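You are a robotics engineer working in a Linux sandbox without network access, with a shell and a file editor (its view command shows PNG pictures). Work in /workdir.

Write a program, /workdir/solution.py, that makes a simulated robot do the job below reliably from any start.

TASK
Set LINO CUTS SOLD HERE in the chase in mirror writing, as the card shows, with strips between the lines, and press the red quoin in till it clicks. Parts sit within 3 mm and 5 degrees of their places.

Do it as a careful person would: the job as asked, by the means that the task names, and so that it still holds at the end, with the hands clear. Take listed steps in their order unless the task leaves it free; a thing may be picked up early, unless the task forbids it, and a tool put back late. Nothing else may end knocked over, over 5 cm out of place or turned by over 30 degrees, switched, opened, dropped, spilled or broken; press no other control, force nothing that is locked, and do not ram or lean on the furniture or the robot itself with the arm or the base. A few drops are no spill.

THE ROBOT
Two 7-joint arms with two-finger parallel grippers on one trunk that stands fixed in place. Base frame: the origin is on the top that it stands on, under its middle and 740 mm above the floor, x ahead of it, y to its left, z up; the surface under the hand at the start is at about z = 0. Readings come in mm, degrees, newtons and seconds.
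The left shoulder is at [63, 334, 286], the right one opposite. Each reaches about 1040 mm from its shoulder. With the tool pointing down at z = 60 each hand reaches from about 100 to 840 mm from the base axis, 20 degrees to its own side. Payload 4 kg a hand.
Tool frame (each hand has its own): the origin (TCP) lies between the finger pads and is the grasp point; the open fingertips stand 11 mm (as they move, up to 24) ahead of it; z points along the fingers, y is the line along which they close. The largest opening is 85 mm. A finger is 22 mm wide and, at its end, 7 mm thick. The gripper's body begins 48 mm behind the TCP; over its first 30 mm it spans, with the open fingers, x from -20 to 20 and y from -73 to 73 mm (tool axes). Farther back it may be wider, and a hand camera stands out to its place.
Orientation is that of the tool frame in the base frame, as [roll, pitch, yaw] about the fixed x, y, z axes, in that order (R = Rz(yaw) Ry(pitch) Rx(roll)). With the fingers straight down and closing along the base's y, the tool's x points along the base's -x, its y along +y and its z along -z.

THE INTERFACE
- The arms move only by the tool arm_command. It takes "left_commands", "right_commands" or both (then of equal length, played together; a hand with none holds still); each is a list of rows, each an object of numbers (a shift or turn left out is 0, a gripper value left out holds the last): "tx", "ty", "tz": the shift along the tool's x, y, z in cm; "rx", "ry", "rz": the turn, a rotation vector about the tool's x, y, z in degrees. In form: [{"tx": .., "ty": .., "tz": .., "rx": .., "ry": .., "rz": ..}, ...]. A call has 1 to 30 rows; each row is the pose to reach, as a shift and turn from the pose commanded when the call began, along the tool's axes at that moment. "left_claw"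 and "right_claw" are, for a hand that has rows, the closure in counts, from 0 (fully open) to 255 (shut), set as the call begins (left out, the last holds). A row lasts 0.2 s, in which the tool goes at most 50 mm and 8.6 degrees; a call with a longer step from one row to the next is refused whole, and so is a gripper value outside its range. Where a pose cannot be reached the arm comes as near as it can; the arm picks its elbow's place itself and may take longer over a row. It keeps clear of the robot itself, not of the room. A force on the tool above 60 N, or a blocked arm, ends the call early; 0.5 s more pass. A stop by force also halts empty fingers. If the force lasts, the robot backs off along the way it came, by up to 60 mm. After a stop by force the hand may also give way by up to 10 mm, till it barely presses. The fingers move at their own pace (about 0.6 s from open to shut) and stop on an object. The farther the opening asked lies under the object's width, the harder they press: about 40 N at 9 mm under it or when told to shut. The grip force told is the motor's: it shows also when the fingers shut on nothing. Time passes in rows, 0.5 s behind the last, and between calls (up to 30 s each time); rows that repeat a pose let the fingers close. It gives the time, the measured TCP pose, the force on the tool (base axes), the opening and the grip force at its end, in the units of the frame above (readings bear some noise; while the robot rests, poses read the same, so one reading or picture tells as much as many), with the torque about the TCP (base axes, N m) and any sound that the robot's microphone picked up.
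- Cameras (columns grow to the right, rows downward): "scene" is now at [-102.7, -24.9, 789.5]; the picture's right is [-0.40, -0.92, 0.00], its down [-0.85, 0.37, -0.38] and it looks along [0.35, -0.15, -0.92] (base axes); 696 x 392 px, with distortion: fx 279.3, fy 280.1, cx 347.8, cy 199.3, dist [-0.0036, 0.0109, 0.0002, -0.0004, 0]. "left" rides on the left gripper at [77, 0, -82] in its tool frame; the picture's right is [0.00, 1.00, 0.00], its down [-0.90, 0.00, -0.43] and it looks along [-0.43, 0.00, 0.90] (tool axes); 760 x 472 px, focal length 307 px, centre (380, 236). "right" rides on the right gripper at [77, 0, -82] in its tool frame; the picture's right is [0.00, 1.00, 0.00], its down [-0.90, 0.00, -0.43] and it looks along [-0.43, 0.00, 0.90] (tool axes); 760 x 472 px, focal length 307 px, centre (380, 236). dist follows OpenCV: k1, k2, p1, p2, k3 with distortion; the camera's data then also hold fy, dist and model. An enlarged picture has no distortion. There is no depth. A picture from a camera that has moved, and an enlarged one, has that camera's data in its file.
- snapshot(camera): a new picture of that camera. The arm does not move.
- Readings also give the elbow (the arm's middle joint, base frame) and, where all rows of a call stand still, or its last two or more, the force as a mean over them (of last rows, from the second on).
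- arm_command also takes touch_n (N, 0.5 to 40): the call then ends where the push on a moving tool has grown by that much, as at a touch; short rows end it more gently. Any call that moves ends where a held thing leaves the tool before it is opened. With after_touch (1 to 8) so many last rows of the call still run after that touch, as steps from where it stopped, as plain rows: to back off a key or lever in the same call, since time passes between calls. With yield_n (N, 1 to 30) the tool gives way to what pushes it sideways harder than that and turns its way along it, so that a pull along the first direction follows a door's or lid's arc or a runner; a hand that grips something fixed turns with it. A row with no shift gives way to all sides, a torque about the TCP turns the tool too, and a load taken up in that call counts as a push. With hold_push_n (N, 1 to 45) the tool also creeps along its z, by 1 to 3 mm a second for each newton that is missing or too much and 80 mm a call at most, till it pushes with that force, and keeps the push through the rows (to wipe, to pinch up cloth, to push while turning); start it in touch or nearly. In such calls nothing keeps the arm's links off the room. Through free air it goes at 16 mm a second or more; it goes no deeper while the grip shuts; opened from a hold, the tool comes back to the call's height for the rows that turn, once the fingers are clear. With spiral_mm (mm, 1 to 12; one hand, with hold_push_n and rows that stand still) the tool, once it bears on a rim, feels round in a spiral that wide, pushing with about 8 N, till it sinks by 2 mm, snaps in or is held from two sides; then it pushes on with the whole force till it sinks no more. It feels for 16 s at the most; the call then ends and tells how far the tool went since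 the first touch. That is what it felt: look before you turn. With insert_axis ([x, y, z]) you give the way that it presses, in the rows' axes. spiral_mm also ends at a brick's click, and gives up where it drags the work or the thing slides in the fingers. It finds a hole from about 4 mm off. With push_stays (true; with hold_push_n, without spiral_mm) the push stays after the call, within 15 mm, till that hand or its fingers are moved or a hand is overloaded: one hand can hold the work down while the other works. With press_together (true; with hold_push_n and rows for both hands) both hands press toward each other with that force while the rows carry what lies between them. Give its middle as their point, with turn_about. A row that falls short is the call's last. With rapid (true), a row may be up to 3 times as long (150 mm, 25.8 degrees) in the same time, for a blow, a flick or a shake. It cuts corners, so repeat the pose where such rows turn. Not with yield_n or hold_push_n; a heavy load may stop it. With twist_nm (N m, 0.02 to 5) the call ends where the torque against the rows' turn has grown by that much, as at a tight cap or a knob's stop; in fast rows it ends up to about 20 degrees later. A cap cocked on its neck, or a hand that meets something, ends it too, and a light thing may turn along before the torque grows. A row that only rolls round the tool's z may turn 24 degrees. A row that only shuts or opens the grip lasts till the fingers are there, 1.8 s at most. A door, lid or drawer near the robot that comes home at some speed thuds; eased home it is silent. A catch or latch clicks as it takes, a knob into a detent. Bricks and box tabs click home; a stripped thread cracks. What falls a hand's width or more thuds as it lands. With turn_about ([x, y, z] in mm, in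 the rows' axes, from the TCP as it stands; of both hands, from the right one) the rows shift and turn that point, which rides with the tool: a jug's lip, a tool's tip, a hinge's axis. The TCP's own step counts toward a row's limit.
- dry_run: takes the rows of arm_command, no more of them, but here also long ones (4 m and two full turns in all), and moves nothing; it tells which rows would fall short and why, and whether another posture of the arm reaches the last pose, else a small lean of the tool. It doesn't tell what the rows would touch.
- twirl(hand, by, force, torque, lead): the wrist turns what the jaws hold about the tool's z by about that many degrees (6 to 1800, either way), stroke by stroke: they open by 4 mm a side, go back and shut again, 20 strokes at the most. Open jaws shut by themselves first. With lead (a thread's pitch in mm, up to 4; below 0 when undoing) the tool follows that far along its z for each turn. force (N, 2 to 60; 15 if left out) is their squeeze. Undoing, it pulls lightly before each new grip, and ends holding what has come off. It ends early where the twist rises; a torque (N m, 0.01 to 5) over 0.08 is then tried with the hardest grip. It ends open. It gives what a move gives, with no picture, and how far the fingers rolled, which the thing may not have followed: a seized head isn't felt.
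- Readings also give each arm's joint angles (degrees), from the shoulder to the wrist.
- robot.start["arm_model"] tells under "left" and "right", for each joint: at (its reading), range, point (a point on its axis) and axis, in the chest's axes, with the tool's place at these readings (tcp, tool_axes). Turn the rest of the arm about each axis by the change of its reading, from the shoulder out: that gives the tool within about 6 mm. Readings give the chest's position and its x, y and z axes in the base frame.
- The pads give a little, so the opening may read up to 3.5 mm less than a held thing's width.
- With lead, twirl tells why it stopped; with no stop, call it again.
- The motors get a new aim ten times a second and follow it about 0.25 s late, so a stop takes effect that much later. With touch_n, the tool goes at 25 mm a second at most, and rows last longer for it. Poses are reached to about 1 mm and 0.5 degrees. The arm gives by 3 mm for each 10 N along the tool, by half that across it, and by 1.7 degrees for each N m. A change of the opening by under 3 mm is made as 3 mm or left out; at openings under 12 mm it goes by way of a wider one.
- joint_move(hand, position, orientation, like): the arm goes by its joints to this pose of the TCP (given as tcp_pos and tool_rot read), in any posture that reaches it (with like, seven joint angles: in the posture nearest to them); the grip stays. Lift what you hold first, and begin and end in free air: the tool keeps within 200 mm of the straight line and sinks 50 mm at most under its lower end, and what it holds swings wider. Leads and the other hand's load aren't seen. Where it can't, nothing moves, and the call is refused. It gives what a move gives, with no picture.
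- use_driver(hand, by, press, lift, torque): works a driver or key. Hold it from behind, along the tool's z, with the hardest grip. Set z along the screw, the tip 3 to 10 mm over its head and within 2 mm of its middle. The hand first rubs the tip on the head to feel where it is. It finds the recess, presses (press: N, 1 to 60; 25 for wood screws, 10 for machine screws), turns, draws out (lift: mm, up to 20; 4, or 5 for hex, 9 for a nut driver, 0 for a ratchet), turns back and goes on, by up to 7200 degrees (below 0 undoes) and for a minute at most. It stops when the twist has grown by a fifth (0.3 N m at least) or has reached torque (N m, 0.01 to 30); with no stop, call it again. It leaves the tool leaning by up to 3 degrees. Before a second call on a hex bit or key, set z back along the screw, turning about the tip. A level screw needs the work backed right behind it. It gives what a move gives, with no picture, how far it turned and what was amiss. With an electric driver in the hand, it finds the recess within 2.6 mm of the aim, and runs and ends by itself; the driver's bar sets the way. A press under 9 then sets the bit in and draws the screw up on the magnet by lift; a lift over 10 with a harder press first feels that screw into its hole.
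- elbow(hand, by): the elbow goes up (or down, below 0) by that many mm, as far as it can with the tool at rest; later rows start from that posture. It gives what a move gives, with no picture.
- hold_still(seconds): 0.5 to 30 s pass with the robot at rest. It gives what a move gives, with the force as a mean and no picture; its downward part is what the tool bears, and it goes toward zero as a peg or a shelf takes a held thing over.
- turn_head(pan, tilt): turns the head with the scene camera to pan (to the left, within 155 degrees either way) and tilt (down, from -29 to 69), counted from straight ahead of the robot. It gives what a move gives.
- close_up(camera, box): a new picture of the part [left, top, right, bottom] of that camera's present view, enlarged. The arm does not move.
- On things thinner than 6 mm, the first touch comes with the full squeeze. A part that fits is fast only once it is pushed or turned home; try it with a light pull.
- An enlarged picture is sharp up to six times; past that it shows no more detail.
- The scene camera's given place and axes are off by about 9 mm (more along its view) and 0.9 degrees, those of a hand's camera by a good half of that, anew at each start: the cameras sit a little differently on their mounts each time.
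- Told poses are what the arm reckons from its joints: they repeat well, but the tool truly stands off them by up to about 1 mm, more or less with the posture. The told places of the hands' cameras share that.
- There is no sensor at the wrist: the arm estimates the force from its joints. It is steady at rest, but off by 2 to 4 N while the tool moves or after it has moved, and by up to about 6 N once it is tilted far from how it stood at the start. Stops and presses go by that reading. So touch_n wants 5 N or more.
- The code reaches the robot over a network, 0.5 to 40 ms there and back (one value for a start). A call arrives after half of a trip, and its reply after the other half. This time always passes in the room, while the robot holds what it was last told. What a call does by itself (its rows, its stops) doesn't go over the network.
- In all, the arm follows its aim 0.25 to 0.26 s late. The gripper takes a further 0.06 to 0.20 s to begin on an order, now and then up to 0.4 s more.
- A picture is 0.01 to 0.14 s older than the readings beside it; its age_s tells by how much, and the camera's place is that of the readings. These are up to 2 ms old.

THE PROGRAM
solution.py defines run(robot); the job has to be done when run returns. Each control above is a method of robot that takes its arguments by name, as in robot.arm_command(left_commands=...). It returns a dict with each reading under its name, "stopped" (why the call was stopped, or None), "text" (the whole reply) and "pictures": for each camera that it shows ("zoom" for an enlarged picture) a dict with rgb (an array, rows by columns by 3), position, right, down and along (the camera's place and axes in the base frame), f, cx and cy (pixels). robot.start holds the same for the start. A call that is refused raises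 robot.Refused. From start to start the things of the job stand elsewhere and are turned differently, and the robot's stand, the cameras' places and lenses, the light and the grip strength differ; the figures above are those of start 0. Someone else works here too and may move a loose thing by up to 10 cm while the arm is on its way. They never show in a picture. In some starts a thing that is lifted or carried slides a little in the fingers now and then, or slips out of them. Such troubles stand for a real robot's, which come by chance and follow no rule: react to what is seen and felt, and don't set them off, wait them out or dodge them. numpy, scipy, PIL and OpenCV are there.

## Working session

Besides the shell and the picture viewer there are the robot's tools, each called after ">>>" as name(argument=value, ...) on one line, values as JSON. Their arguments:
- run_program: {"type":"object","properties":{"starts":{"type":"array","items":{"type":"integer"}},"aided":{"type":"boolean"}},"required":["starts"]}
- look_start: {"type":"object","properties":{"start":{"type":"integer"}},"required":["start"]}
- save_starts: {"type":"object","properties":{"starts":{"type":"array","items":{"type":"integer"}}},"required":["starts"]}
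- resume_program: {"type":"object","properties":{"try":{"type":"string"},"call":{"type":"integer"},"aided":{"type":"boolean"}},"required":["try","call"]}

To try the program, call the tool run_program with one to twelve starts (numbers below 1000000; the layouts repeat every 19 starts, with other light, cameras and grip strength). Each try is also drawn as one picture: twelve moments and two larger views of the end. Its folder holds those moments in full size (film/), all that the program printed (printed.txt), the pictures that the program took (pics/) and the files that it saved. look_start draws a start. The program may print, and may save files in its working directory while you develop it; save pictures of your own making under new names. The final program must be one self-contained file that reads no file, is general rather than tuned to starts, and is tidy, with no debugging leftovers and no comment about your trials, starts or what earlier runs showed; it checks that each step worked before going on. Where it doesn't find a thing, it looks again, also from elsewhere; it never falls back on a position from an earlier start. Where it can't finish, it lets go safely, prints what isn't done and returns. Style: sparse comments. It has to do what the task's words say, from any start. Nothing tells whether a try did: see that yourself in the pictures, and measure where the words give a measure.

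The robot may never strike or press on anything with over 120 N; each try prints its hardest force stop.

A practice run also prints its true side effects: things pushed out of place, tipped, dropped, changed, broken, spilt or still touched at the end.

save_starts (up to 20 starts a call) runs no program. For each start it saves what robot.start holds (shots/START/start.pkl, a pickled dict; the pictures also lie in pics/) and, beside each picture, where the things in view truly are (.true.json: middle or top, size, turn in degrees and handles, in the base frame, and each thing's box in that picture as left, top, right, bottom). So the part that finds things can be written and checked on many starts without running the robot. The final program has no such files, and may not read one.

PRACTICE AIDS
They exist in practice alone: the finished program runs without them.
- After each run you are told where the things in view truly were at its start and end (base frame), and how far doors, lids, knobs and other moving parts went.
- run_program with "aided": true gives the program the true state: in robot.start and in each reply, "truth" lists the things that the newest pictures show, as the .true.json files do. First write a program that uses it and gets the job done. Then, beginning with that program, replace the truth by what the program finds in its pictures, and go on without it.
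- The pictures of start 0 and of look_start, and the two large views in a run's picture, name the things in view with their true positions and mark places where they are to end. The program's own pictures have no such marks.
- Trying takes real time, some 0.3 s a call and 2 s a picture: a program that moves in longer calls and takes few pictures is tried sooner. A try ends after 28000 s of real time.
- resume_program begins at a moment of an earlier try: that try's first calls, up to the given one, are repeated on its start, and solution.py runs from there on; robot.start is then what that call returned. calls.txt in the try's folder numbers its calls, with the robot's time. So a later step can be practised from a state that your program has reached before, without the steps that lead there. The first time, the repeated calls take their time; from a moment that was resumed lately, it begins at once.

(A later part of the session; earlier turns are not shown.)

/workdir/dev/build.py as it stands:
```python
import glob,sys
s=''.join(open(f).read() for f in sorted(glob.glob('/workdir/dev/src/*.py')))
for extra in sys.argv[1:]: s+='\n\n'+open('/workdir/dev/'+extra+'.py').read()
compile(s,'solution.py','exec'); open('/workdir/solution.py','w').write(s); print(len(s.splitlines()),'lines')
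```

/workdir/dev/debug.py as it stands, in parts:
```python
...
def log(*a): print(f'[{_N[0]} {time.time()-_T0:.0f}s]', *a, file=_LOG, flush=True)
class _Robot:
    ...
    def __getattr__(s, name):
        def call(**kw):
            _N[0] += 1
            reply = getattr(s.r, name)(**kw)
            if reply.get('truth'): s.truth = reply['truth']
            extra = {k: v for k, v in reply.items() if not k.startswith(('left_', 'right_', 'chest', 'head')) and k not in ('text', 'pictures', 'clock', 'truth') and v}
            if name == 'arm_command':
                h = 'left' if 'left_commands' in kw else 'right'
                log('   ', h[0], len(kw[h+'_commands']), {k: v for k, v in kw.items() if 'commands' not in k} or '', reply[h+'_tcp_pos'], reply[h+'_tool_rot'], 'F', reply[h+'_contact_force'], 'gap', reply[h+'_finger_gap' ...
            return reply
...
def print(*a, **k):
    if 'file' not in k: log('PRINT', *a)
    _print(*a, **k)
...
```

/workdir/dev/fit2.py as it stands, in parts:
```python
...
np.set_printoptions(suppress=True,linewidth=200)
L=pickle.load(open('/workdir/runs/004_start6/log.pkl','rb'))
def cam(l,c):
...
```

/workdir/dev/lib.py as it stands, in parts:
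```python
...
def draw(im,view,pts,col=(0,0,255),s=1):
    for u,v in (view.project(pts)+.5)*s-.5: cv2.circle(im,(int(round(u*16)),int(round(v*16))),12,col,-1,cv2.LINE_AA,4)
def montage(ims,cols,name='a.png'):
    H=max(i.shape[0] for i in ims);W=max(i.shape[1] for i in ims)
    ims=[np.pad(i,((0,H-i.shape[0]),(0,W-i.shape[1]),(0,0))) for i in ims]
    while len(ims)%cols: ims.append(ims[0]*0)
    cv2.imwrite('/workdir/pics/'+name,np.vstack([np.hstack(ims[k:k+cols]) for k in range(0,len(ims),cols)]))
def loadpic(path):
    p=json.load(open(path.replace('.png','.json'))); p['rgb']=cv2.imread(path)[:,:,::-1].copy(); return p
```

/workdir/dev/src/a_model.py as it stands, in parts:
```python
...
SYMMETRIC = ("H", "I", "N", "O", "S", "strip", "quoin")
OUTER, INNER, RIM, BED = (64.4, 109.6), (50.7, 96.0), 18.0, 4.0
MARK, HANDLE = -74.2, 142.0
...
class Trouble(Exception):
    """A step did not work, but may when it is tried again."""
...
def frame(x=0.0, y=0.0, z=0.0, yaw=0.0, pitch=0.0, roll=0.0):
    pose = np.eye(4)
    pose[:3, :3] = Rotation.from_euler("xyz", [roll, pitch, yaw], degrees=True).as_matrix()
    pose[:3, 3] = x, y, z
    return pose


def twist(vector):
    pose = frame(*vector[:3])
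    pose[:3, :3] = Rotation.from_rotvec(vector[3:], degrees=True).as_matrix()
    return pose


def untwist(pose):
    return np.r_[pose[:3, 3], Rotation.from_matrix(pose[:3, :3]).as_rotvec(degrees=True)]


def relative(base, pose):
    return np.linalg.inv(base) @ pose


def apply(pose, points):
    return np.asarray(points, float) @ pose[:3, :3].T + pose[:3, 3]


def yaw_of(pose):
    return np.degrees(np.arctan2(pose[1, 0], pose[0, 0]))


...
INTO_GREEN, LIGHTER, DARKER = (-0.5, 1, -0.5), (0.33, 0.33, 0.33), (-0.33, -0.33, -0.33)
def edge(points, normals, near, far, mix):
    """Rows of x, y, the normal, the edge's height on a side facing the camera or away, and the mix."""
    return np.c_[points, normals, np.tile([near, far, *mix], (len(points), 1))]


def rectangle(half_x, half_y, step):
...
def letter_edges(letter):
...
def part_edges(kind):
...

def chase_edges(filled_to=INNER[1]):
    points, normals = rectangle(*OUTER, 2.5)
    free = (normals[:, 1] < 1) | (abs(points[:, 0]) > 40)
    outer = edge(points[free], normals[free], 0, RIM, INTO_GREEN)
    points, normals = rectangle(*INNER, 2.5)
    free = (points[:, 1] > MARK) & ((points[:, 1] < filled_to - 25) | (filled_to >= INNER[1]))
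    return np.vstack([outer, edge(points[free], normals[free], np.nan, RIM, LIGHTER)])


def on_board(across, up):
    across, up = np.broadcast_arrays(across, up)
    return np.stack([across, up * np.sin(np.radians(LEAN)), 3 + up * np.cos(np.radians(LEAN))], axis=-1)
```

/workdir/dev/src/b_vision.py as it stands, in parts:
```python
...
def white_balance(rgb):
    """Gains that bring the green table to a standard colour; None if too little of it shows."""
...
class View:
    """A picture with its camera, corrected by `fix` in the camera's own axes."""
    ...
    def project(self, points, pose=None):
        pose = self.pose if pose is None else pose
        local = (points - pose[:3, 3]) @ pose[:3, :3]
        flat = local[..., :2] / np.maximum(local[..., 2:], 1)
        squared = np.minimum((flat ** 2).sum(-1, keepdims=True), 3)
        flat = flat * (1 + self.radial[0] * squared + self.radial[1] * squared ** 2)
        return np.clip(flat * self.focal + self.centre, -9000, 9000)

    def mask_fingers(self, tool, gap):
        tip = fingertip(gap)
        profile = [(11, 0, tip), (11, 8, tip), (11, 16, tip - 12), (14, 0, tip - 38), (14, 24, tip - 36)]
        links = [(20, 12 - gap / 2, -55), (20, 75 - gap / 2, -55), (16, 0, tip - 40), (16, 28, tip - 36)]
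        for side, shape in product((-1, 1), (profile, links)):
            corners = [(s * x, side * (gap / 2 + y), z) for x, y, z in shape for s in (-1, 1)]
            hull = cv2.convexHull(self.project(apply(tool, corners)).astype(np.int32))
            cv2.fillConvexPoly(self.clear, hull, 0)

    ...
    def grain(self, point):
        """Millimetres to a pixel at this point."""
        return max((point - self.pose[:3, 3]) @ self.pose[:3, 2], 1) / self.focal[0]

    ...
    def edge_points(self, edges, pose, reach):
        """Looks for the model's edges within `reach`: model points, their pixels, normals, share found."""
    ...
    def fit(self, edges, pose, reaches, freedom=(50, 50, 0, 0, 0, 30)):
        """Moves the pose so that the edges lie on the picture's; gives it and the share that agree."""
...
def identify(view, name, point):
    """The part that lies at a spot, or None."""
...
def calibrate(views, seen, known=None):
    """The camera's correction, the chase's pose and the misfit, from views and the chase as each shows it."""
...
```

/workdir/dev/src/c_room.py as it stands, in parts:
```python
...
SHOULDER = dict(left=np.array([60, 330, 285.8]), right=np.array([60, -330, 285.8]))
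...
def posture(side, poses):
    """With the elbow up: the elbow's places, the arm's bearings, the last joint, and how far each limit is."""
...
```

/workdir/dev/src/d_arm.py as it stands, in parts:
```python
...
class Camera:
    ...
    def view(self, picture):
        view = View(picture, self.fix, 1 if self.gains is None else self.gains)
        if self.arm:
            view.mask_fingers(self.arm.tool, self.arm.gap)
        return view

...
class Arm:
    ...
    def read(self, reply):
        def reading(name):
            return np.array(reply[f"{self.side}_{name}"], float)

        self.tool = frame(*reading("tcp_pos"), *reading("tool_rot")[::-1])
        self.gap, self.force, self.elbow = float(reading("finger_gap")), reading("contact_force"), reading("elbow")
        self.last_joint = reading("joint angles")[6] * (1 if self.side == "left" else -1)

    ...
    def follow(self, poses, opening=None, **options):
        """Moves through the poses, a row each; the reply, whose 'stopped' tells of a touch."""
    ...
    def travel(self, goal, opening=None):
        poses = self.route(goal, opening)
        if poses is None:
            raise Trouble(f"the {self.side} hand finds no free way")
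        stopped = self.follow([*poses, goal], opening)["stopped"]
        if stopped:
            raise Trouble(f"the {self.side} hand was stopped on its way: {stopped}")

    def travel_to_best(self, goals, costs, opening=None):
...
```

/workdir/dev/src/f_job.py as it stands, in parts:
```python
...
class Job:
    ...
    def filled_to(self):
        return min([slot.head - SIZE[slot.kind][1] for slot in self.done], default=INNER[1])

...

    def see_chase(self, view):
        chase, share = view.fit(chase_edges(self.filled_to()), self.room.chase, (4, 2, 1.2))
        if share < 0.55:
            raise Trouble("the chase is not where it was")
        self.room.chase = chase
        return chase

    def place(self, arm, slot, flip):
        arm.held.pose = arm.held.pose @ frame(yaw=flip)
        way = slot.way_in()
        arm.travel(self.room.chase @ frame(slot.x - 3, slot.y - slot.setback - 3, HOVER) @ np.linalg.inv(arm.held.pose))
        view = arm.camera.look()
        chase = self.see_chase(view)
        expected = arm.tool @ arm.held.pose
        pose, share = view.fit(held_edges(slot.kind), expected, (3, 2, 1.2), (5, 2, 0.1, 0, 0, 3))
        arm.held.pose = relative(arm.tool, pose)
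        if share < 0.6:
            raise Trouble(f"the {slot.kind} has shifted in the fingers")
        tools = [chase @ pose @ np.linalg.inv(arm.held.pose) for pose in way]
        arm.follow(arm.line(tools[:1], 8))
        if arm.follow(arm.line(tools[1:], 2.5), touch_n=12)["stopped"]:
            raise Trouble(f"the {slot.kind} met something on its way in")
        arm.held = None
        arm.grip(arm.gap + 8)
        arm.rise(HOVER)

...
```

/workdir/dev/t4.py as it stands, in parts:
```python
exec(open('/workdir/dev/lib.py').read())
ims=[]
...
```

```bash
cd /workdir && ls runs/007_start6/pics/*.png | tail -8; grep -o "stopped in row.*" runs/007_start6/log.txt; cat > dev/t5.py <<'E'
exec(open('/workdir/dev/lib.py').read())
f=sorted(glob.glob('/workdir/runs/007_start6/pics/*left.png'))[-1]
p=loadpic(f); v=View(p,np.array([-1.27,-0.34,-1.51,-0.54,0.39,-0.86]),white_balance(p['rgb']))
v.mask_fingers(frame(394.7,103.5,80.5,-79.5,.1,-179.9),30)
ch,sh=v.fit(chase_edges(),frame(310,123,0,-80),(4,2,1.2)); print(untwist(ch),sh)
ch6,sh=v.fit(chase_edges(),ch,(2,1.2),(5,5,5,1,1,3)); print(untwist(ch6),sh)
m,px,ac,vis=v.edge_points(chase_edges(),ch,1.2); r=((v.project(apply(ch,m))-px)*ac).sum(1)
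print(len(m),vis.sum(),len(vis))
im=cv2.resize(p['rgb'][:,:,::-1],None,fx=2,fy=2,interpolation=cv2.INTER_CUBIC)
draw(im,v,apply(ch,m[abs(r)<.9]),(0,255,0),2);draw(im,v,apply(ch,m[abs(r)>=.9]),(0,0,255),2)
for c in cv2.findContours(cv2.resize(v.clear,None,fx=2,fy=2).astype(np.uint8),cv2.RETR_LIST,cv2.CHAIN_APPROX_SIMPLE)[0]: cv2.polylines(im,[c],True,(255,0,0))
montage([im],1)
E
python3 dev/t5.py
```

```text
runs/007_start6/pics/046_zoom.png
runs/007_start6/pics/047_zoom.png
runs/007_start6/pics/048_zoom.png
runs/007_start6/pics/049_zoom.png
runs/007_start6/pics/050_zoom.png
runs/007_start6/pics/055_left.png
runs/007_start6/pics/056_zoom.png
runs/007_start6/pics/063_left.png
stopped in row 17 (left hand): the force on the tool changed by as much as was asked; the commanded pose now lies on the row's line, as far along as the tool got", "left joints allow a turn about the tool's z of": [190.0, -290.0], 'stopped in row 17 (left hand)': "the force on the tool changed by as much as was asked; the commanded pose now lies on the row's line, as far along as the tool got"}
[310.16 120.88  -0.     0.    -0.   -80.03] 0.5614035087719298
[310.06 120.48   1.22   0.66  -0.61 -80.19] 0.7149122807017544
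159 228 352
```

View /workdir/pics/a.png

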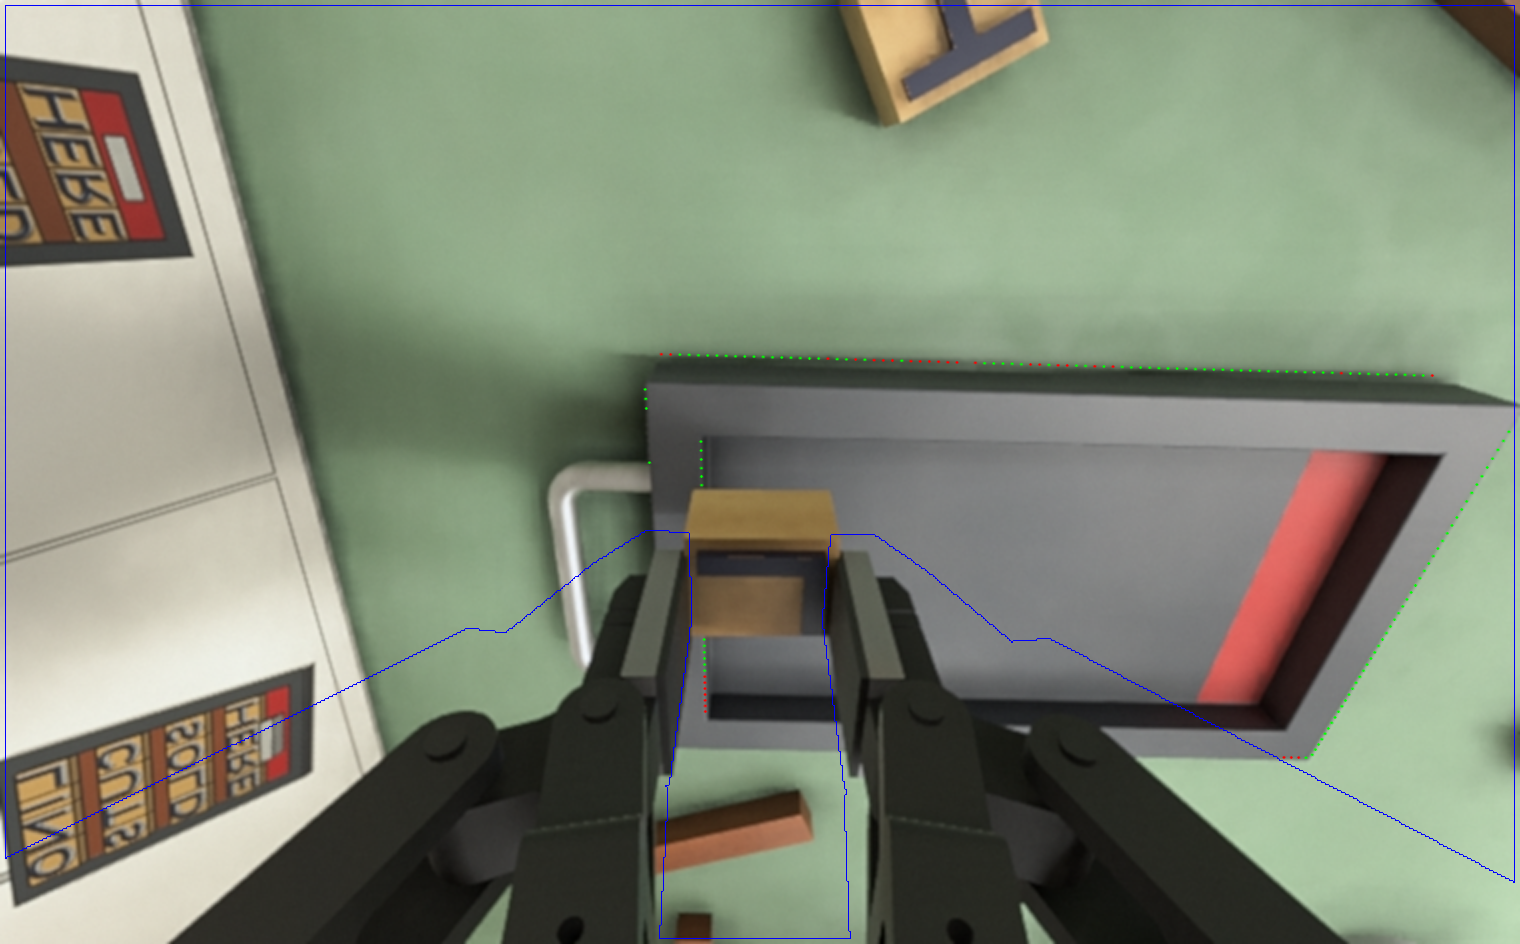

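```bash
cd /workdir && python3 - <<'E'
p='dev/src/a_model.py'; s=open(p).read()
a=s.index("def chase_edges("); b=s.index("def on_board")
s=s[:a]+'''def chase_edges(filled_to=INNER[1]):
    """The top edges of the rim; its foot is lost in shadow."""
    points, normals = rectangle(*OUTER, 2.5)
    free = (normals[:, 1] < 1) | (abs(points[:, 0]) > 40)
    points, normals = points[free], normals[free]
    outer = [edge(points, normals, RIM, np.nan, DARKER), edge(points, normals, np.nan, RIM, INTO_GREEN)]
    points, normals = rectangle(*INNER, 2.5)
    free = (points[:, 1] < filled_to - 25) | (filled_to >= INNER[1])
    return np.vstack(outer + [edge(points[free], normals[free], np.nan, RIM, LIGHTER)])


'''+s[b:]
s=s.replace("18.0, 4.0","18.0, 6.0")
open(p,'w').write(s)
p='dev/src/b_vision.py'; s=open(p).read()
s=s.replace("links = [(20, 12 - gap / 2, -55), (20, 75 - gap / 2, -55), (16, 0, tip - 40), (16, 28, tip - 36)]","links = [(18, 12 - gap / 2, -55), (14, 38 - gap / 12, -55), (16, 0, tip - 40), (14, 26, tip - 36)]")
s=s.replace("[(11, 0, tip), (11, 8, tip), (11, 16, tip - 12), (14, 0, tip - 38), (14, 24, tip - 36)]","[(11, 0, tip), (11, 8, tip), (9, 16, tip - 12), (12, 0, tip - 38), (9, 22, tip - 36)]")
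open(p,'w').write(s)
E
sed -i 's/ch,sh=v.fit(chase_edges(),frame(310,123,0,-80),(4,2,1.2))/ch,sh=v.fit(chase_edges(),frame(310,123,0,-80),(4,2,1.2))/' dev/t5.py; python3 dev/t5.py
cat > dev/t6.py <<'E'
exec(open('/workdir/dev/lib.py').read())
sets={}
for h in('left','right'):
    fs=sorted(glob.glob(f'/workdir/runs/007_start6/pics/*{h}.png'))[1:6]; V=[]
    for f in fs:
        p=loadpic(f); v=View(p,np.zeros(6),white_balance(p['rgb']))
        cam=frame(77,0,-82); cam[:3,:3]=np.array([[0,1,0],[-.902,0,-.431],[-.431,0,.902]]).T
        v.mask_fingers(v.told@np.linalg.inv(cam),85); V.append(v)
    sets[h]=V
L=pickle.load(open('/workdir/runs/004_start6/log.pkl','rb')); g=white_balance(L[4]['pic']['rgb']); V=[]
for l in L:
    if l['tag'] in('chase','chasez'):
        v=View(l['pic'],np.zeros(6),g); v.mask_fingers(frame(*l['pos'],*l['rot'][::-1]),l['gap']); V.append(v)
sets['old']=V
for h,V in sets.items():
    seen=[v.fit(chase_edges(),frame(310,123,0,-80),(9,5,3,1.5)) for v in V]; print(h,[round(s[1],2) for s in seen])
    fix,ch,e=calibrate(V,[s[0] for s in seen]); print(fix,untwist(ch),e)
    rows=[]
    for v in V:
        p,sh=v.fit(chase_edges(),ch,(2,1.2)); print('  ',untwist(relative(ch,p))[[0,1,5]],round(sh,2),end='')
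        m,px,ac,vis=v.edge_points(chase_edges(),p,1.2); rows.append((v,m,px,ac))
    print()
    def res(x):
        out=[]
        for v,m,px,ac in rows:
            m=m.copy(); outer=(abs(m[:,0])>60)|(abs(m[:,1])>105)
            m[:,0]*=np.where(outer,x[9]/OUTER[0],x[11]/INNER[0]); m[:,1]*=np.where(outer,x[10]/OUTER[1],x[12]/INNER[1]); m[:,2]=x[13]
            out.append(((v.project(apply(ch@frame(x[6],x[7],0,x[8]),m),v.told@twist(x[:6]))-px)*ac).sum(1)*v.grain(ch[:3,3]))
        return np.r_[np.concatenate(out),(x[13]-18)*30]
    r=least_squares(res,np.r_[fix,0,0,0,*OUTER,*INNER,18],loss='soft_l1',f_scale=.15); print('free',r.x,np.percentile(abs(r.fun),75))
E
python3 dev/t6.py
```

```text
[309.63 123.15  -0.    -0.    -0.   -80.03] 0.7781350482315113
[309.3  122.91  -0.05  -0.07  -0.4  -80.02] 0.9006410256410257
285 311 401
left [np.float64(0.86), np.float64(0.53), np.float64(0.87), np.float64(0.68), np.float64(0.73)]
[-1.41 -0.5  -1.5  -0.58  0.46 -1.06] [309.92 123.06  -0.    -0.    -0.   -79.76] 0.19007581277686508
   [-0.    0.1   0.04] 0.99   [ 0.03 -0.16  0.  ] 0.99   [-0.01  0.2  -0.01] 1.0   [-0.02 -0.13 -0.03] 1.0   [-0.01  0.06 -0.01] 0.99
free [ -1.4   -0.68  -0.7   -0.6    0.48  -1.18   0.02  -0.03   0.13  64.13 109.07  50.57  95.55  18.  ] 0.14179458944901935
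right [np.float64(0.86), np.float64(0.77), np.float64(1.0), np.float64(0.82), np.float64(0.92)]
[ 0.19  1.73 -0.72  0.27  0.06 -0.45] [312.3  122.55  -0.    -0.    -0.   -79.73] 0.27053045265498565
   [-0.07 -0.37  0.04] 1.0   [ 0.04 -0.04  0.01] 1.0   [-0.11  0.02  0.01] 1.0   [-0.05  0.49 -0.04] 0.98   [ 0.19 -0.02 -0.03] 1.0
free [  0.29   1.86  -1.01   0.31   0.46  -3.48   0.05  -0.08   3.05  64.47 109.57  50.88  96.17  18.  ] 0.2368103787978619
old [np.float64(0.74), np.float64(0.52), np.float64(0.76), np.float64(0.72), np.float64(0.41), np.float64(0.42), np.float64(0.44), np.float64(0.43), np.float64(0.88), np.float64(0.57), np.float64(0.67), np.float64(0.29), np.float64(0.42), np.float64(0.46)]
[-0.57 -1.69 -1.69 -0.78  0.18 -0.43] [309.95 123.2   -0.     0.    -0.   -80.42] 0.21031278067843828
   [-0.04  0.1  -0.03] 0.88   [-0.02  0.28 -0.04] 1.0   [0.01 0.08 0.01] 1.0   [ 0.08 -0.21  0.01] 1.0   [ 0.14 -0.08  0.03] 0.98   [-0.18 -0.03 -0.02] 0.98   [ 0.12  0.05 -0.03] 0.98   [0.18 0.12 0.01] 1.0   [-0.01  0.12  0.06] 1.0   [0.03 0.   0.05] 0.98   [-0.1   0.58 -0.02] 0.99   [-0.07  0.18 -0.02] 1.0   [ 0.04 -0.56 -0.02] 1.0   [-0.04  0.   -0.02] 1.0
free [ -0.59  -1.61  -1.52  -0.76   0.19  -0.47  -0.01  -0.     0.03  64.3  109.49  50.74  95.97  18.  ] 0.18855362368393097
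```

View /workdir/pics/a.png

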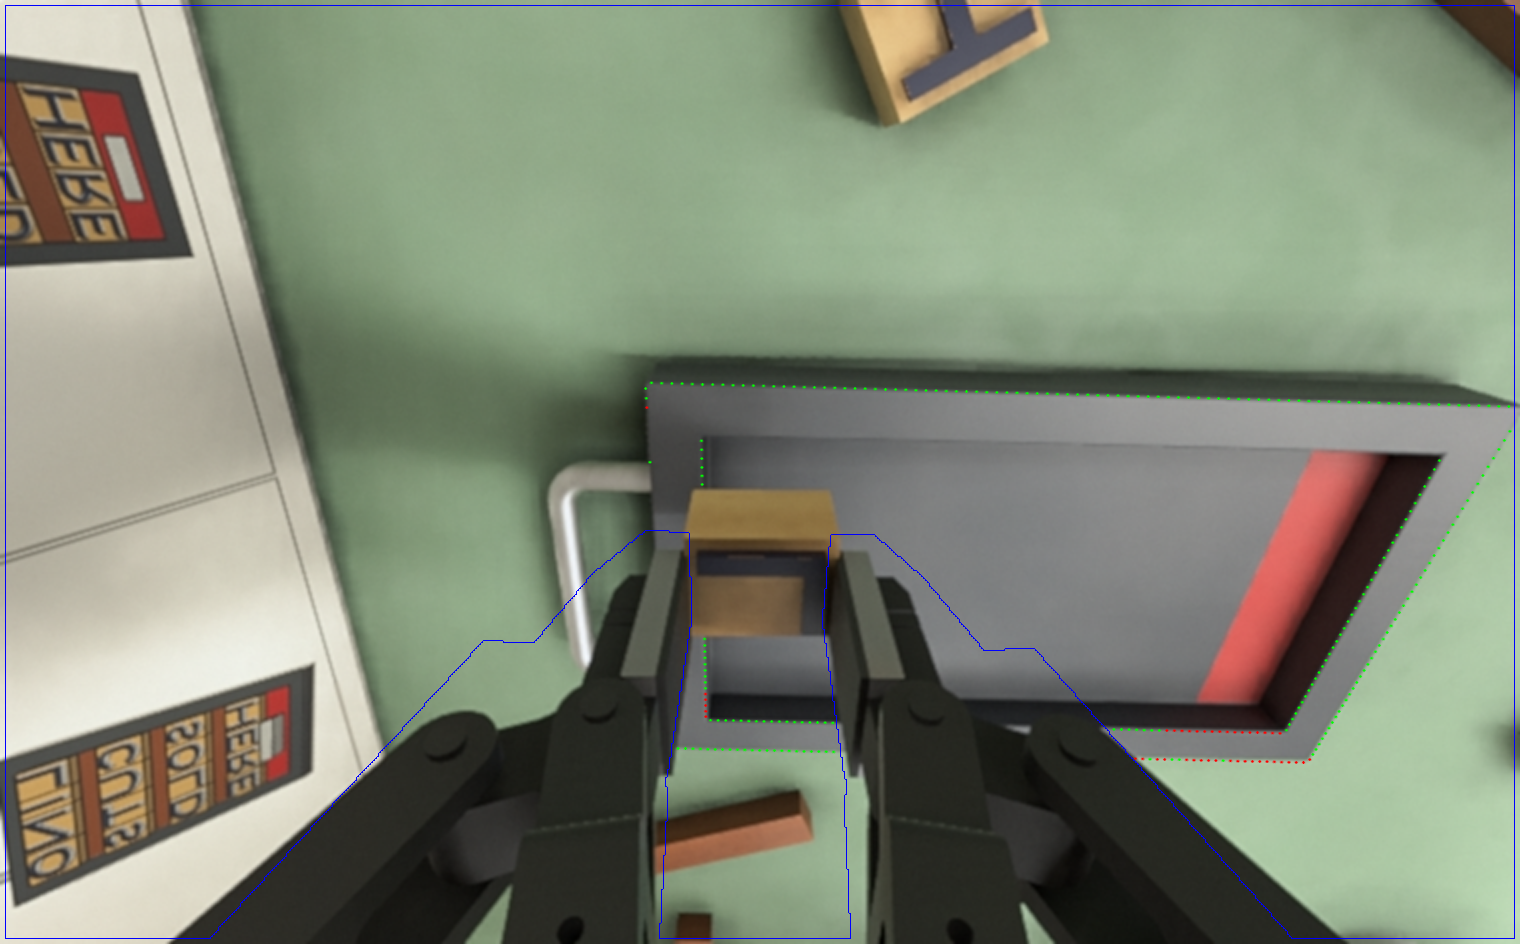

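```bash
cd /workdir && python3 - <<'E'
p='dev/src/d_arm.py'; s=open(p).read()
s=s.replace('''        stopped = self.follow([*poses, goal], opening)["stopped"]
        if stopped:
            raise Trouble(f"the {self.side} hand was stopped on its way: {stopped}")
''','''        # The elbow wanders as the hand moves, so it is put back up: the more often, the nearer the wall.
        rows = 7 if relative(self.room.wall, frame(*SHOULDER[self.side]))[1, 3] > -300 else 20
        for batch in np.array_split(np.array([*poses, goal]), len(poses) // rows + 1):
            self.raise_elbow(30 + 2 * rows)
            stopped = self.follow(batch, opening)["stopped"]
            if stopped:
                raise Trouble(f"the {self.side} hand was stopped on its way: {stopped}")
        self.raise_elbow(30 + 2 * rows)

    def raise_elbow(self, leeway):
        if np.linalg.norm(posture(self.side, self.tool[None])[0][0] - self.elbow) > leeway:
            self.read(self.robot.elbow(hand=self.side, by=300))
''')
open(p,'w').write(s)
p='dev/src/f_job.py'; s=open(p).read()
s=s.replace('''    def see_chase(self, view):
        chase, share = view.fit(chase_edges(self.filled_to()), self.room.chase, (4, 2, 1.2))
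        if share < 0.55:
            raise Trouble("the chase is not where it was")
        self.room.chase = chase
        return chase
''','''    def see_chase(self, view, slot):
        """Finds the chase anew, most truly at the slot."""
        edges = chase_edges(self.filled_to())
        rough, _ = view.fit(edges, self.room.chase, (6, 3))
        chase, share = view.fit(edges, rough, (2, 1.2), (5, 5, 0.3, 0.3, 0.3, 3))
        if share < 0.6:
            raise Trouble("the chase is not where it was")
        self.room.chase = frame(*apply(chase, (slot.x, slot.y, RIM))[:2], 0, yaw_of(chase)) @ frame(-slot.x, -slot.y)
        return self.room.chase
''').replace("self.see_chase(view)","self.see_chase(view, slot)")
open(p,'w').write(s)
p='dev/debug.py'; s=open(p).read()
s=s.replace("not k.startswith(('left_', 'right_', 'chest', 'head'))","not k.startswith(('left', 'right', 'chest', 'head', 'stopped in'))")
s=s.replace("if name == 'arm_command':","""if name == 'elbow': log('    elbow', np.round(reply[kw['hand']+'_joint angles']).astype(int), reply[kw['hand']+'_tcp_pos'], extra or '')
            if name == 'arm_command':""")
open(p,'w').write(s)
E
python3 dev/build.py debug
```

```text
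1316 lines
```

>>> run_program(starts=[6])

```text
start 6: the program ran to its end; ended at 188 s after 104 calls; force stops 0; side effects: forme lino3 is still touched; picture: runs/008_start6/film.png
truly, at the start (base frame, mm): type chase middle [326.0, 126.0, 9.0], turned -80.0 degrees; letter l block middle [199.0, -295.0, 12.0], turned 135.0 degrees; letter i block middle [146.0, -92.0, 12.0], turned -107.0 degrees; letter n block middle [381.0, 481.0, 12.0], turned 161.0 degrees; letter o block middle [297.0, -207.0, 12.0], turned 112.0 degrees; spacing strip middle [392.0, 270.0, 6.0], turned -150.0 degrees; letter c block middle [277.0, 374.0, 12.0], turned -151.0 degrees; letter u block middle [424.0, 365.0, 12.0], turned 12.0 degrees; letter t block middle [134.0, -15.0, 12.0], turned -172.0 degrees; letter s block middle [496.0, 450.0, 12.0], turned 18.0 degrees; spacing strip middle [373.0, 379.0, 6.0], turned -81.0 degrees; letter s block middle [197.0, 299.0, 12.0], turned -95.0 degrees; letter o block middle [372.0, -298.0, 12.0], turned 4.0 degrees; letter l block middle [429.0, -142.0, 12.0], turned -169.0 degrees; letter d block middle [269.0, -136.0, 12.0], turned -37.0 degrees; spacing strip middle [284.0, -44.0, 6.0], turned -17.0 degrees
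truly, at the end (base frame, mm): type chase middle [326.0, 126.0, 9.0], turned -80.0 degrees; letter l block middle [199.0, -295.0, 12.0], turned 135.0 degrees; letter i block middle [392.0, 118.0, 18.0], turned -80.0 degrees; letter n block middle [388.0, 144.0, 50.0], turned -80.0 degrees; letter o block middle [297.0, -207.0, 12.0], turned 112.0 degrees; spacing strip middle [392.0, 270.0, 6.0], turned -150.0 degrees; letter c block middle [277.0, 374.0, 12.0], turned -151.0 degrees; letter u block middle [424.0, 365.0, 12.0], turned 12.0 degrees; letter t block middle [134.0, -15.0, 12.0], turned -172.0 degrees; letter s block middle [496.0, 450.0, 12.0], turned 18.0 degrees; spacing strip middle [373.0, 379.0, 6.0], turned -81.0 degrees; letter s block middle [197.0, 299.0, 12.0], turned -95.0 degrees; letter o block middle [372.0, -298.0, 12.0], turned 4.0 degrees; letter l block middle [396.0, 99.0, 18.0], turned -80.0 degrees; letter d block middle [269.0, -136.0, 12.0], turned -37.0 degrees; spacing strip middle [284.0, -44.0, 6.0], turned -17.0 degrees
Trying again: the N has shifted in the fingers.
Not done: holding.
calls 104, 145 s
```

```bash
cd /workdir && cut -c1-200 runs/008_start6/log.txt | grep -v "^\[[0-9] " | sed -n 1,200p | cut -c1-170 | awk 'NR<=6 || /elbow|fit|SET|calib|PRINT|pick|place/ || NR>60'; ls runs/008_start6/pics/*.png | tail -4
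```

```text
[10 18s]     l 18 {'left_claw': 1} [366.9, 122.6, 159.9] [-179.9, -15.0, -168.6] F [-0.3, -0.2, 0.4] gap 85.2 q [ 16  28 -15 103  -4  61 141] 
[12 21s]     l 14 {'left_claw': 1} [314.7, 166.3, 90.0] [-180.0, -14.8, -98.7] F [0.9, -0.1, -0.5] gap 85.2 q [ 12  22  -7 135 -31  24 108] 
[14 24s]     l 12 {'left_claw': 1} [281.9, 145.7, 210.2] [-180.0, -15.3, -38.9] F [0.4, 0.3, -0.2] gap 85.2 q [ 40  -5   0 134   0  36  -1] 
[16 27s]     l 13 {'left_claw': 1} [272.8, 106.3, 90.5] [179.9, -15.0, 21.2] F [0.1, 0.1, 1.6] gap 85.2 q [  66   22    6  134   30   25 -109] 
[18 30s]     l 14 {'left_claw': 1} [313.3, 83.7, 140.4] [179.9, -15.2, 91.3] F [-2.0, 0.0, -0.4] gap 85.2 q [  64   27   16  108    3   57 -142] 
[19 31s] calibrate_hand -> [-1.29 -1.08 -1.67 -0.7   0.29 -0.35] [310.  123.2  -0.  -80.5]
[19 31s] calibrate_hand right
[21 35s]     elbow [ -2 -12  60  94  10  92 -13] [134.5, 610.2, 400.0] 
[23 38s]     elbow [  -8  -14  -42  121   -2   71 -104] [218.8, -209.3, 275.6] 
[25 40s]     elbow [  60   49  -21   64   24   83 -151] [296.1, 159.8, 160.8] 
[28 44s]     elbow [  63   39  -16  100   36   45 -101] [269.6, 122.1, 91.3] 
[31 47s]     elbow [ 45  21 -21 103  12  42 -10] [295.6, 90.9, 210.6] 
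[34 51s]     elbow [ 35  39 -20  99  -3  38  73] [334.5, 86.2, 90.8] 
[37 55s]     elbow [ 45  50 -15  65   1  77 135] [351.5, 131.3, 140.8] 
[38 57s] calibrate_hand -> [ 0.51  2.27 -0.67  0.36 -0.03 -0.33] [312.2 122.6  -0.  -79.8]
[41 63s]     elbow [-25  -6  45  94   4  91  -5] [135.0, -610.0, 400.2] 
[50 75s] pick left L [ 434.6 -141.     0.  -168.1] tool [ 436. -141.   37.   12.    0.    0.] open 54
[51 76s]     elbow [-24  -7  45  94   5  91  -6] [135.0, 609.8, 400.2] 
[54 81s]     elbow [ 45  52 -13  68  12  60 109] [435.3, -140.1, 79.8] 
[60 88s] pick -> [ 429.  -142.2    0.  -168.6]
[60 88s] place L
[62 91s]   fit see_chase [-1.59 -2.55  0.    0.    0.   -0.7 ] 0.88
[62 91s]   fit see_chase [ 0.14  0.14  0.22  0.06 -0.07 -0.02] 0.88
[62 91s]   fit place [-0.61  0.63 -0.   -0.   -0.   -0.56] 0.91
[67 97s]   fit see_chase [ 0.11 -0.21 -0.    0.   -0.   -0.02] 0.95
[67 98s]   fit see_chase [ 0.2   0.18  0.22  0.04 -0.15 -0.01] 0.96
[68 98s]   SET L [-3.52 -0.21 -4.71  0.16] 0.95
[68 98s] pick right I [151.4 -92.9   0.   73.7] tool [ 153.  -88.   37. -106.    0.    0.] open 54
[71 101s]     elbow [  8 -13  18 128   4  65   2] [252.8, 379.2, 254.5] 
[75 107s]     elbow [ 51  22 -21 138  20  23 -16] [153.4, -88.3, 78.2] 
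[80 112s]     r 3 {'right_claw': 201} [148.6, -87.3, 36.6] [179.8, -0.1, 73.6] F [-0.7, 0.6, 1.1] gap 30.0 q [ 62  29 -10 141  27  12 -23] 
[81 113s]     r 5  [148.2, -86.7, 79.1] [179.9, -0.1, 73.6] F [-0.4, 0.5, -0.6] gap 30.0 q [ 54  22 -20 138  20  23 -18] 
[81 113s] pick -> [147.5 -92.2   0.   73.6]
[81 113s] place I
[82 116s]     r 12  [387.7, 126.0, 77.8] [179.8, 0.0, 99.3] F [-1.5, 0.1, 1.0] gap 30.0 q [ 40  50 -28  79  26  57  27] 
[83 117s]     elbow [ 49  48 -10  79   9  54  39] [387.5, 126.0, 78.1] 
[84 118s]   fit see_chase [ 2.28  2.1  -0.    0.    0.    0.66] 0.91
[84 118s]   fit see_chase [ 0.04 -0.46 -0.37 -0.06  0.19  0.08] 0.95
[84 118s]   fit place [ 0.85  1.47 -0.01 -0.    0.    0.5 ] 1.0
[85 119s]     r 3  [388.3, 125.9, 66.0] [179.9, 0.1, 99.9] F [0.1, -1.8, 2.1] gap 30.0 q [ 49  49 -10  79   9  53  39] 
[86 122s]     r 17 {'touch_n': 12} [392.0, 122.9, 42.5] [179.8, 0.0, 99.8] F [-0.1, -1.7, 0.8] gap 30.0 q [ 48  51 -10  80  10  50  39] 
[87 123s]     r 3 {'right_claw': 142} [392.0, 122.9, 42.4] [179.8, 0.0, 99.8] F [0.0, -2.4, 0.2] gap 38.0 q [ 48  51 -10  80  10  50  39] 
[88 124s]     r 3  [391.0, 123.4, 65.4] [179.8, 0.0, 99.8] F [0.3, -1.3, -1.3] gap 38.0 q [ 48  49 -10  80  10  52  39] 
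[89 125s]   fit see_chase [-0.38  0.29  0.   -0.   -0.    0.05] 0.95
[89 125s]   fit see_chase [-0.09  0.51  0.24 -0.15  0.14 -0.06] 1.0
[90 125s]   SET I [ 1.44 -1.05 -1.72  0.39] 1.0
[90 126s] pick left N [381.2 481.2   0.  161.9] tool [381. 481.  37. 162.  -0.   0.] open 54
[91 126s]     r 3  [391.7, 123.3, 78.2] [179.8, 0.0, 99.8] F [0.0, -2.2, -0.6] gap 38.0 q [ 48  48 -10  79   9  54  39] 
[92 128s]     r 14  [252.3, -273.2, 251.1] [-179.8, 0.0, 5.1] F [0.9, 1.0, 0.3] gap 38.0 q [ 32 -12  13 128   3  64 -15] 
[93 129s]     r 13  [134.3, -610.2, 399.7] [179.7, 0.1, -75.0] F [-0.2, -0.5, -3.5] gap 38.0 q [  9 -16  64  94  15  93 -20] 
[94 131s]     elbow [-30  -6  40  94   4  91  -5] [135.0, -610.1, 399.5] 
[95 133s]     l 15 {'left_claw': 94} [381.0, 481.2, 78.6] [-179.9, 0.3, -17.9] F [-0.5, 1.1, 0.7] gap 54.0 q [-10  28  21 122 -18  32  61] 
[98 135s]     l 3  [380.4, 481.6, 64.6] [-179.9, 0.2, -18.4] F [-0.8, -0.4, 0.4] gap 54.0 q [-11  30  19 123 -19  30  63] 
[99 136s]     l 8 {'touch_n': 8} [380.4, 481.5, 36.9] [179.7, 0.0, -18.9] F [-1.3, -0.6, 0.3] gap 54.0 q [-14  34  16 124 -21  25  66] 
[100 137s]     l 3 {'left_claw': 201} [380.4, 481.6, 37.0] [179.7, 0.0, -18.8] F [-1.2, -0.4, 0.6] gap 30.0 q [-14  34  16 124 -21  25  66] 
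[101 138s]     l 5  [380.3, 481.4, 79.4] [179.8, -0.1, -18.8] F [0.2, -0.7, -1.8] gap 30.0 q [-10  28  21 122 -19  32  63] 
[101 138s] pick -> [380.3 481.5   0.  161.3]
[101 138s] place N
[102 142s]     l 18  [387.6, 143.7, 78.4] [179.5, -0.1, 99.9] F [-0.3, -0.3, -0.1] gap 30.0 q [ 68  39  56 120 -47  46 -83] 
[103 144s]     elbow [  37   29   10  118   -8   32 -121] [387.7, 143.8, 78.6] 
[104 145s]   fit see_chase [-1.6  -2.49 -0.    0.    0.   -0.69] 0.98
[104 145s]   fit see_chase [ 0.05 -0.63 -0.21  0.16  0.19  0.09] 0.96
[104 145s]   fit place [-2.32 -0.35 -0.02 -0.    0.   -1.63] 0.56
[104 145s] PRINT Trying again: the N has shifted in the fingers.
[104 145s] recover 
[104 145s] PRINT Not done: holding.
runs/008_start6/pics/113_right.png
runs/008_start6/pics/120_left.png
runs/008_start6/pics/121_zoom.png
runs/008_start6/pics/130_left.png
```

```bash
cd /workdir && python3 - <<'E'
exec(open('/workdir/dev/lib.py').read())
fs=sorted(glob.glob('/workdir/runs/008_start6/pics/*.png'))
print([f.split('/')[-1] for f in fs[-12:]])
ims=[cv2.resize(cv2.imread(f)[150:380,260:500],None,fx=2.2,fy=2.2,interpolation=cv2.INTER_CUBIC) for f in (fs[-1],[f for f in fs if 'right' in f][-3],[f for f in fs if 'right' in f][-1])]
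montage(ims,3)
E
```

```text
['072_zoom.png', '079_left.png', '086_left.png', '087_left.png', '097_right.png', '098_zoom.png', '106_right.png', '112_right.png', '113_right.png', '120_left.png', '121_zoom.png', '130_left.png']
```

View /workdir/pics/a.png

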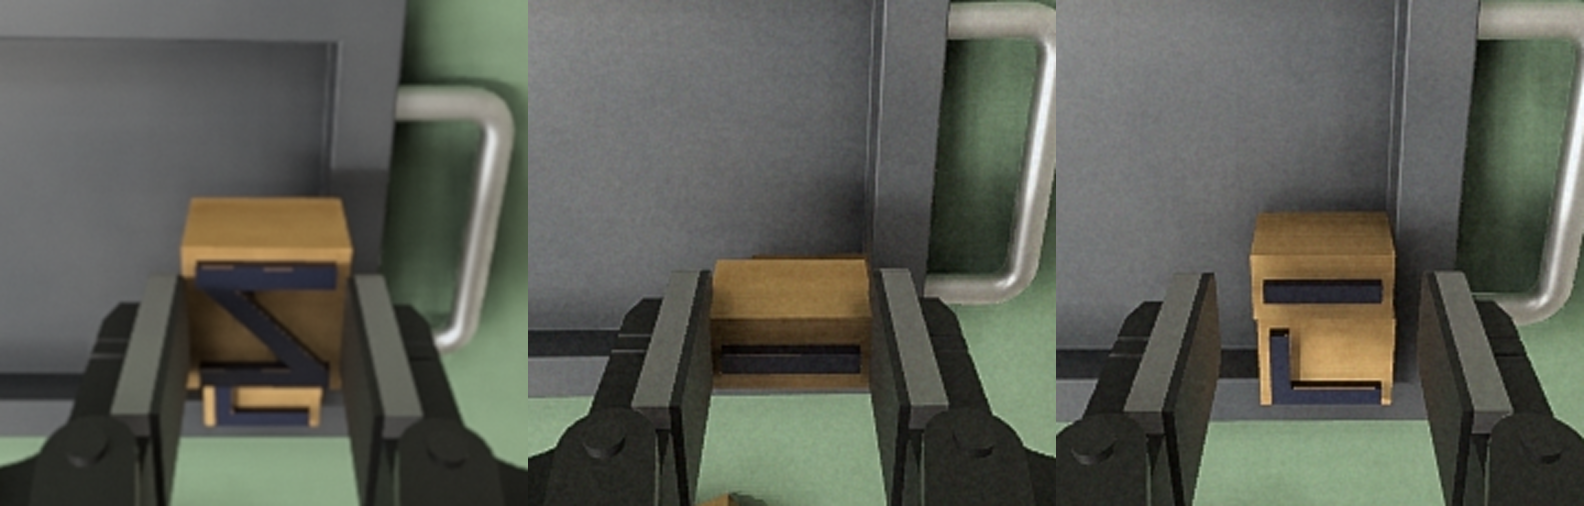

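```bash
cd /workdir && cat > dev/t7.py <<'E'
exec(open('/workdir/dev/lib.py').read())
fix=np.array([-1.29,-1.08,-1.67,-0.7,0.29,-0.35])
p=loadpic('/workdir/runs/008_start6/pics/130_left.png'); g=white_balance(p['rgb']); v=View(p,fix,g)
tool=frame(387.7,143.8,78.6,99.9,-.1,179.5); v.mask_fingers(tool,30)
H=relative(frame(380.3,481.6,37.0,-18.8,0,179.7),frame(380.3,481.5,0,161.3))
ims=[]
for name,E,free in (('glyph',letter_edges('N'),(5,2,.1,0,0,3)),('all',part_edges('N'),(5,2,.1,0,0,3)),('all6',part_edges('N'),(5,2,5,2,8,3))):
    q,sh=v.fit(E,tool@H,(3,2,1.2),free); print(name,untwist(relative(tool@H,q)),sh)
    m,px,ac,vis=v.edge_points(E,q,1.2); r=((v.project(apply(q,m))-px)*ac).sum(1)
    im=cv2.resize(p['rgb'][:,:,::-1],None,fx=5,fy=5,interpolation=cv2.INTER_CUBIC)
    draw(im,v,apply(q,m[abs(r)<.9]),(0,255,0),5);draw(im,v,apply(q,m[abs(r)>=.9]),(0,0,255),5)
    ims.append(im[225*5:345*5,325*5:435*5])
p=loadpic('/workdir/runs/008_start6/pics/121_zoom.png'); v=View(p,fix,g); P=identify(v,'wood',np.array([380,481.,0])); q=P.pose; E=part_edges('N'); print(untwist(q))
for free in ((5,5,5,0,0,3),(5,5,5,5,5,3)):
    r_=v.fit(E,q,(1,1),free); print(untwist(relative(q,r_[0])),r_[1])
m,px,ac,vis=v.edge_points(E,q,1.2); r=((v.project(apply(q,m))-px)*ac).sum(1)
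im=cv2.resize(p['rgb'][:,:,::-1],None,fx=2,fy=2,interpolation=cv2.INTER_CUBIC)
draw(im,v,apply(q,m[abs(r)<.9]),(0,255,0),2);draw(im,v,apply(q,m[abs(r)>=.9]),(0,0,255),2); ims.append(im[170:770,480:1030])
montage(ims,2)
E
python3 dev/t7.py
```

```text
glyph [-2.17 -0.29 -0.02 -0.    0.   -1.69] 0.5506329113924051
all [-2.   -0.39 -0.02 -0.    0.   -1.82] 0.535
all6 [ 0.12 -0.6  -3.59 -0.7   0.38 -0.66] 0.6862745098039216
[380.27 481.48   0.    -0.    -0.   161.33]
[-0.5   0.02  1.05 -0.   -0.   -0.13] 0.908
[-0.51 -0.22  1.1  -0.68 -0.06 -0.29] 0.904
```

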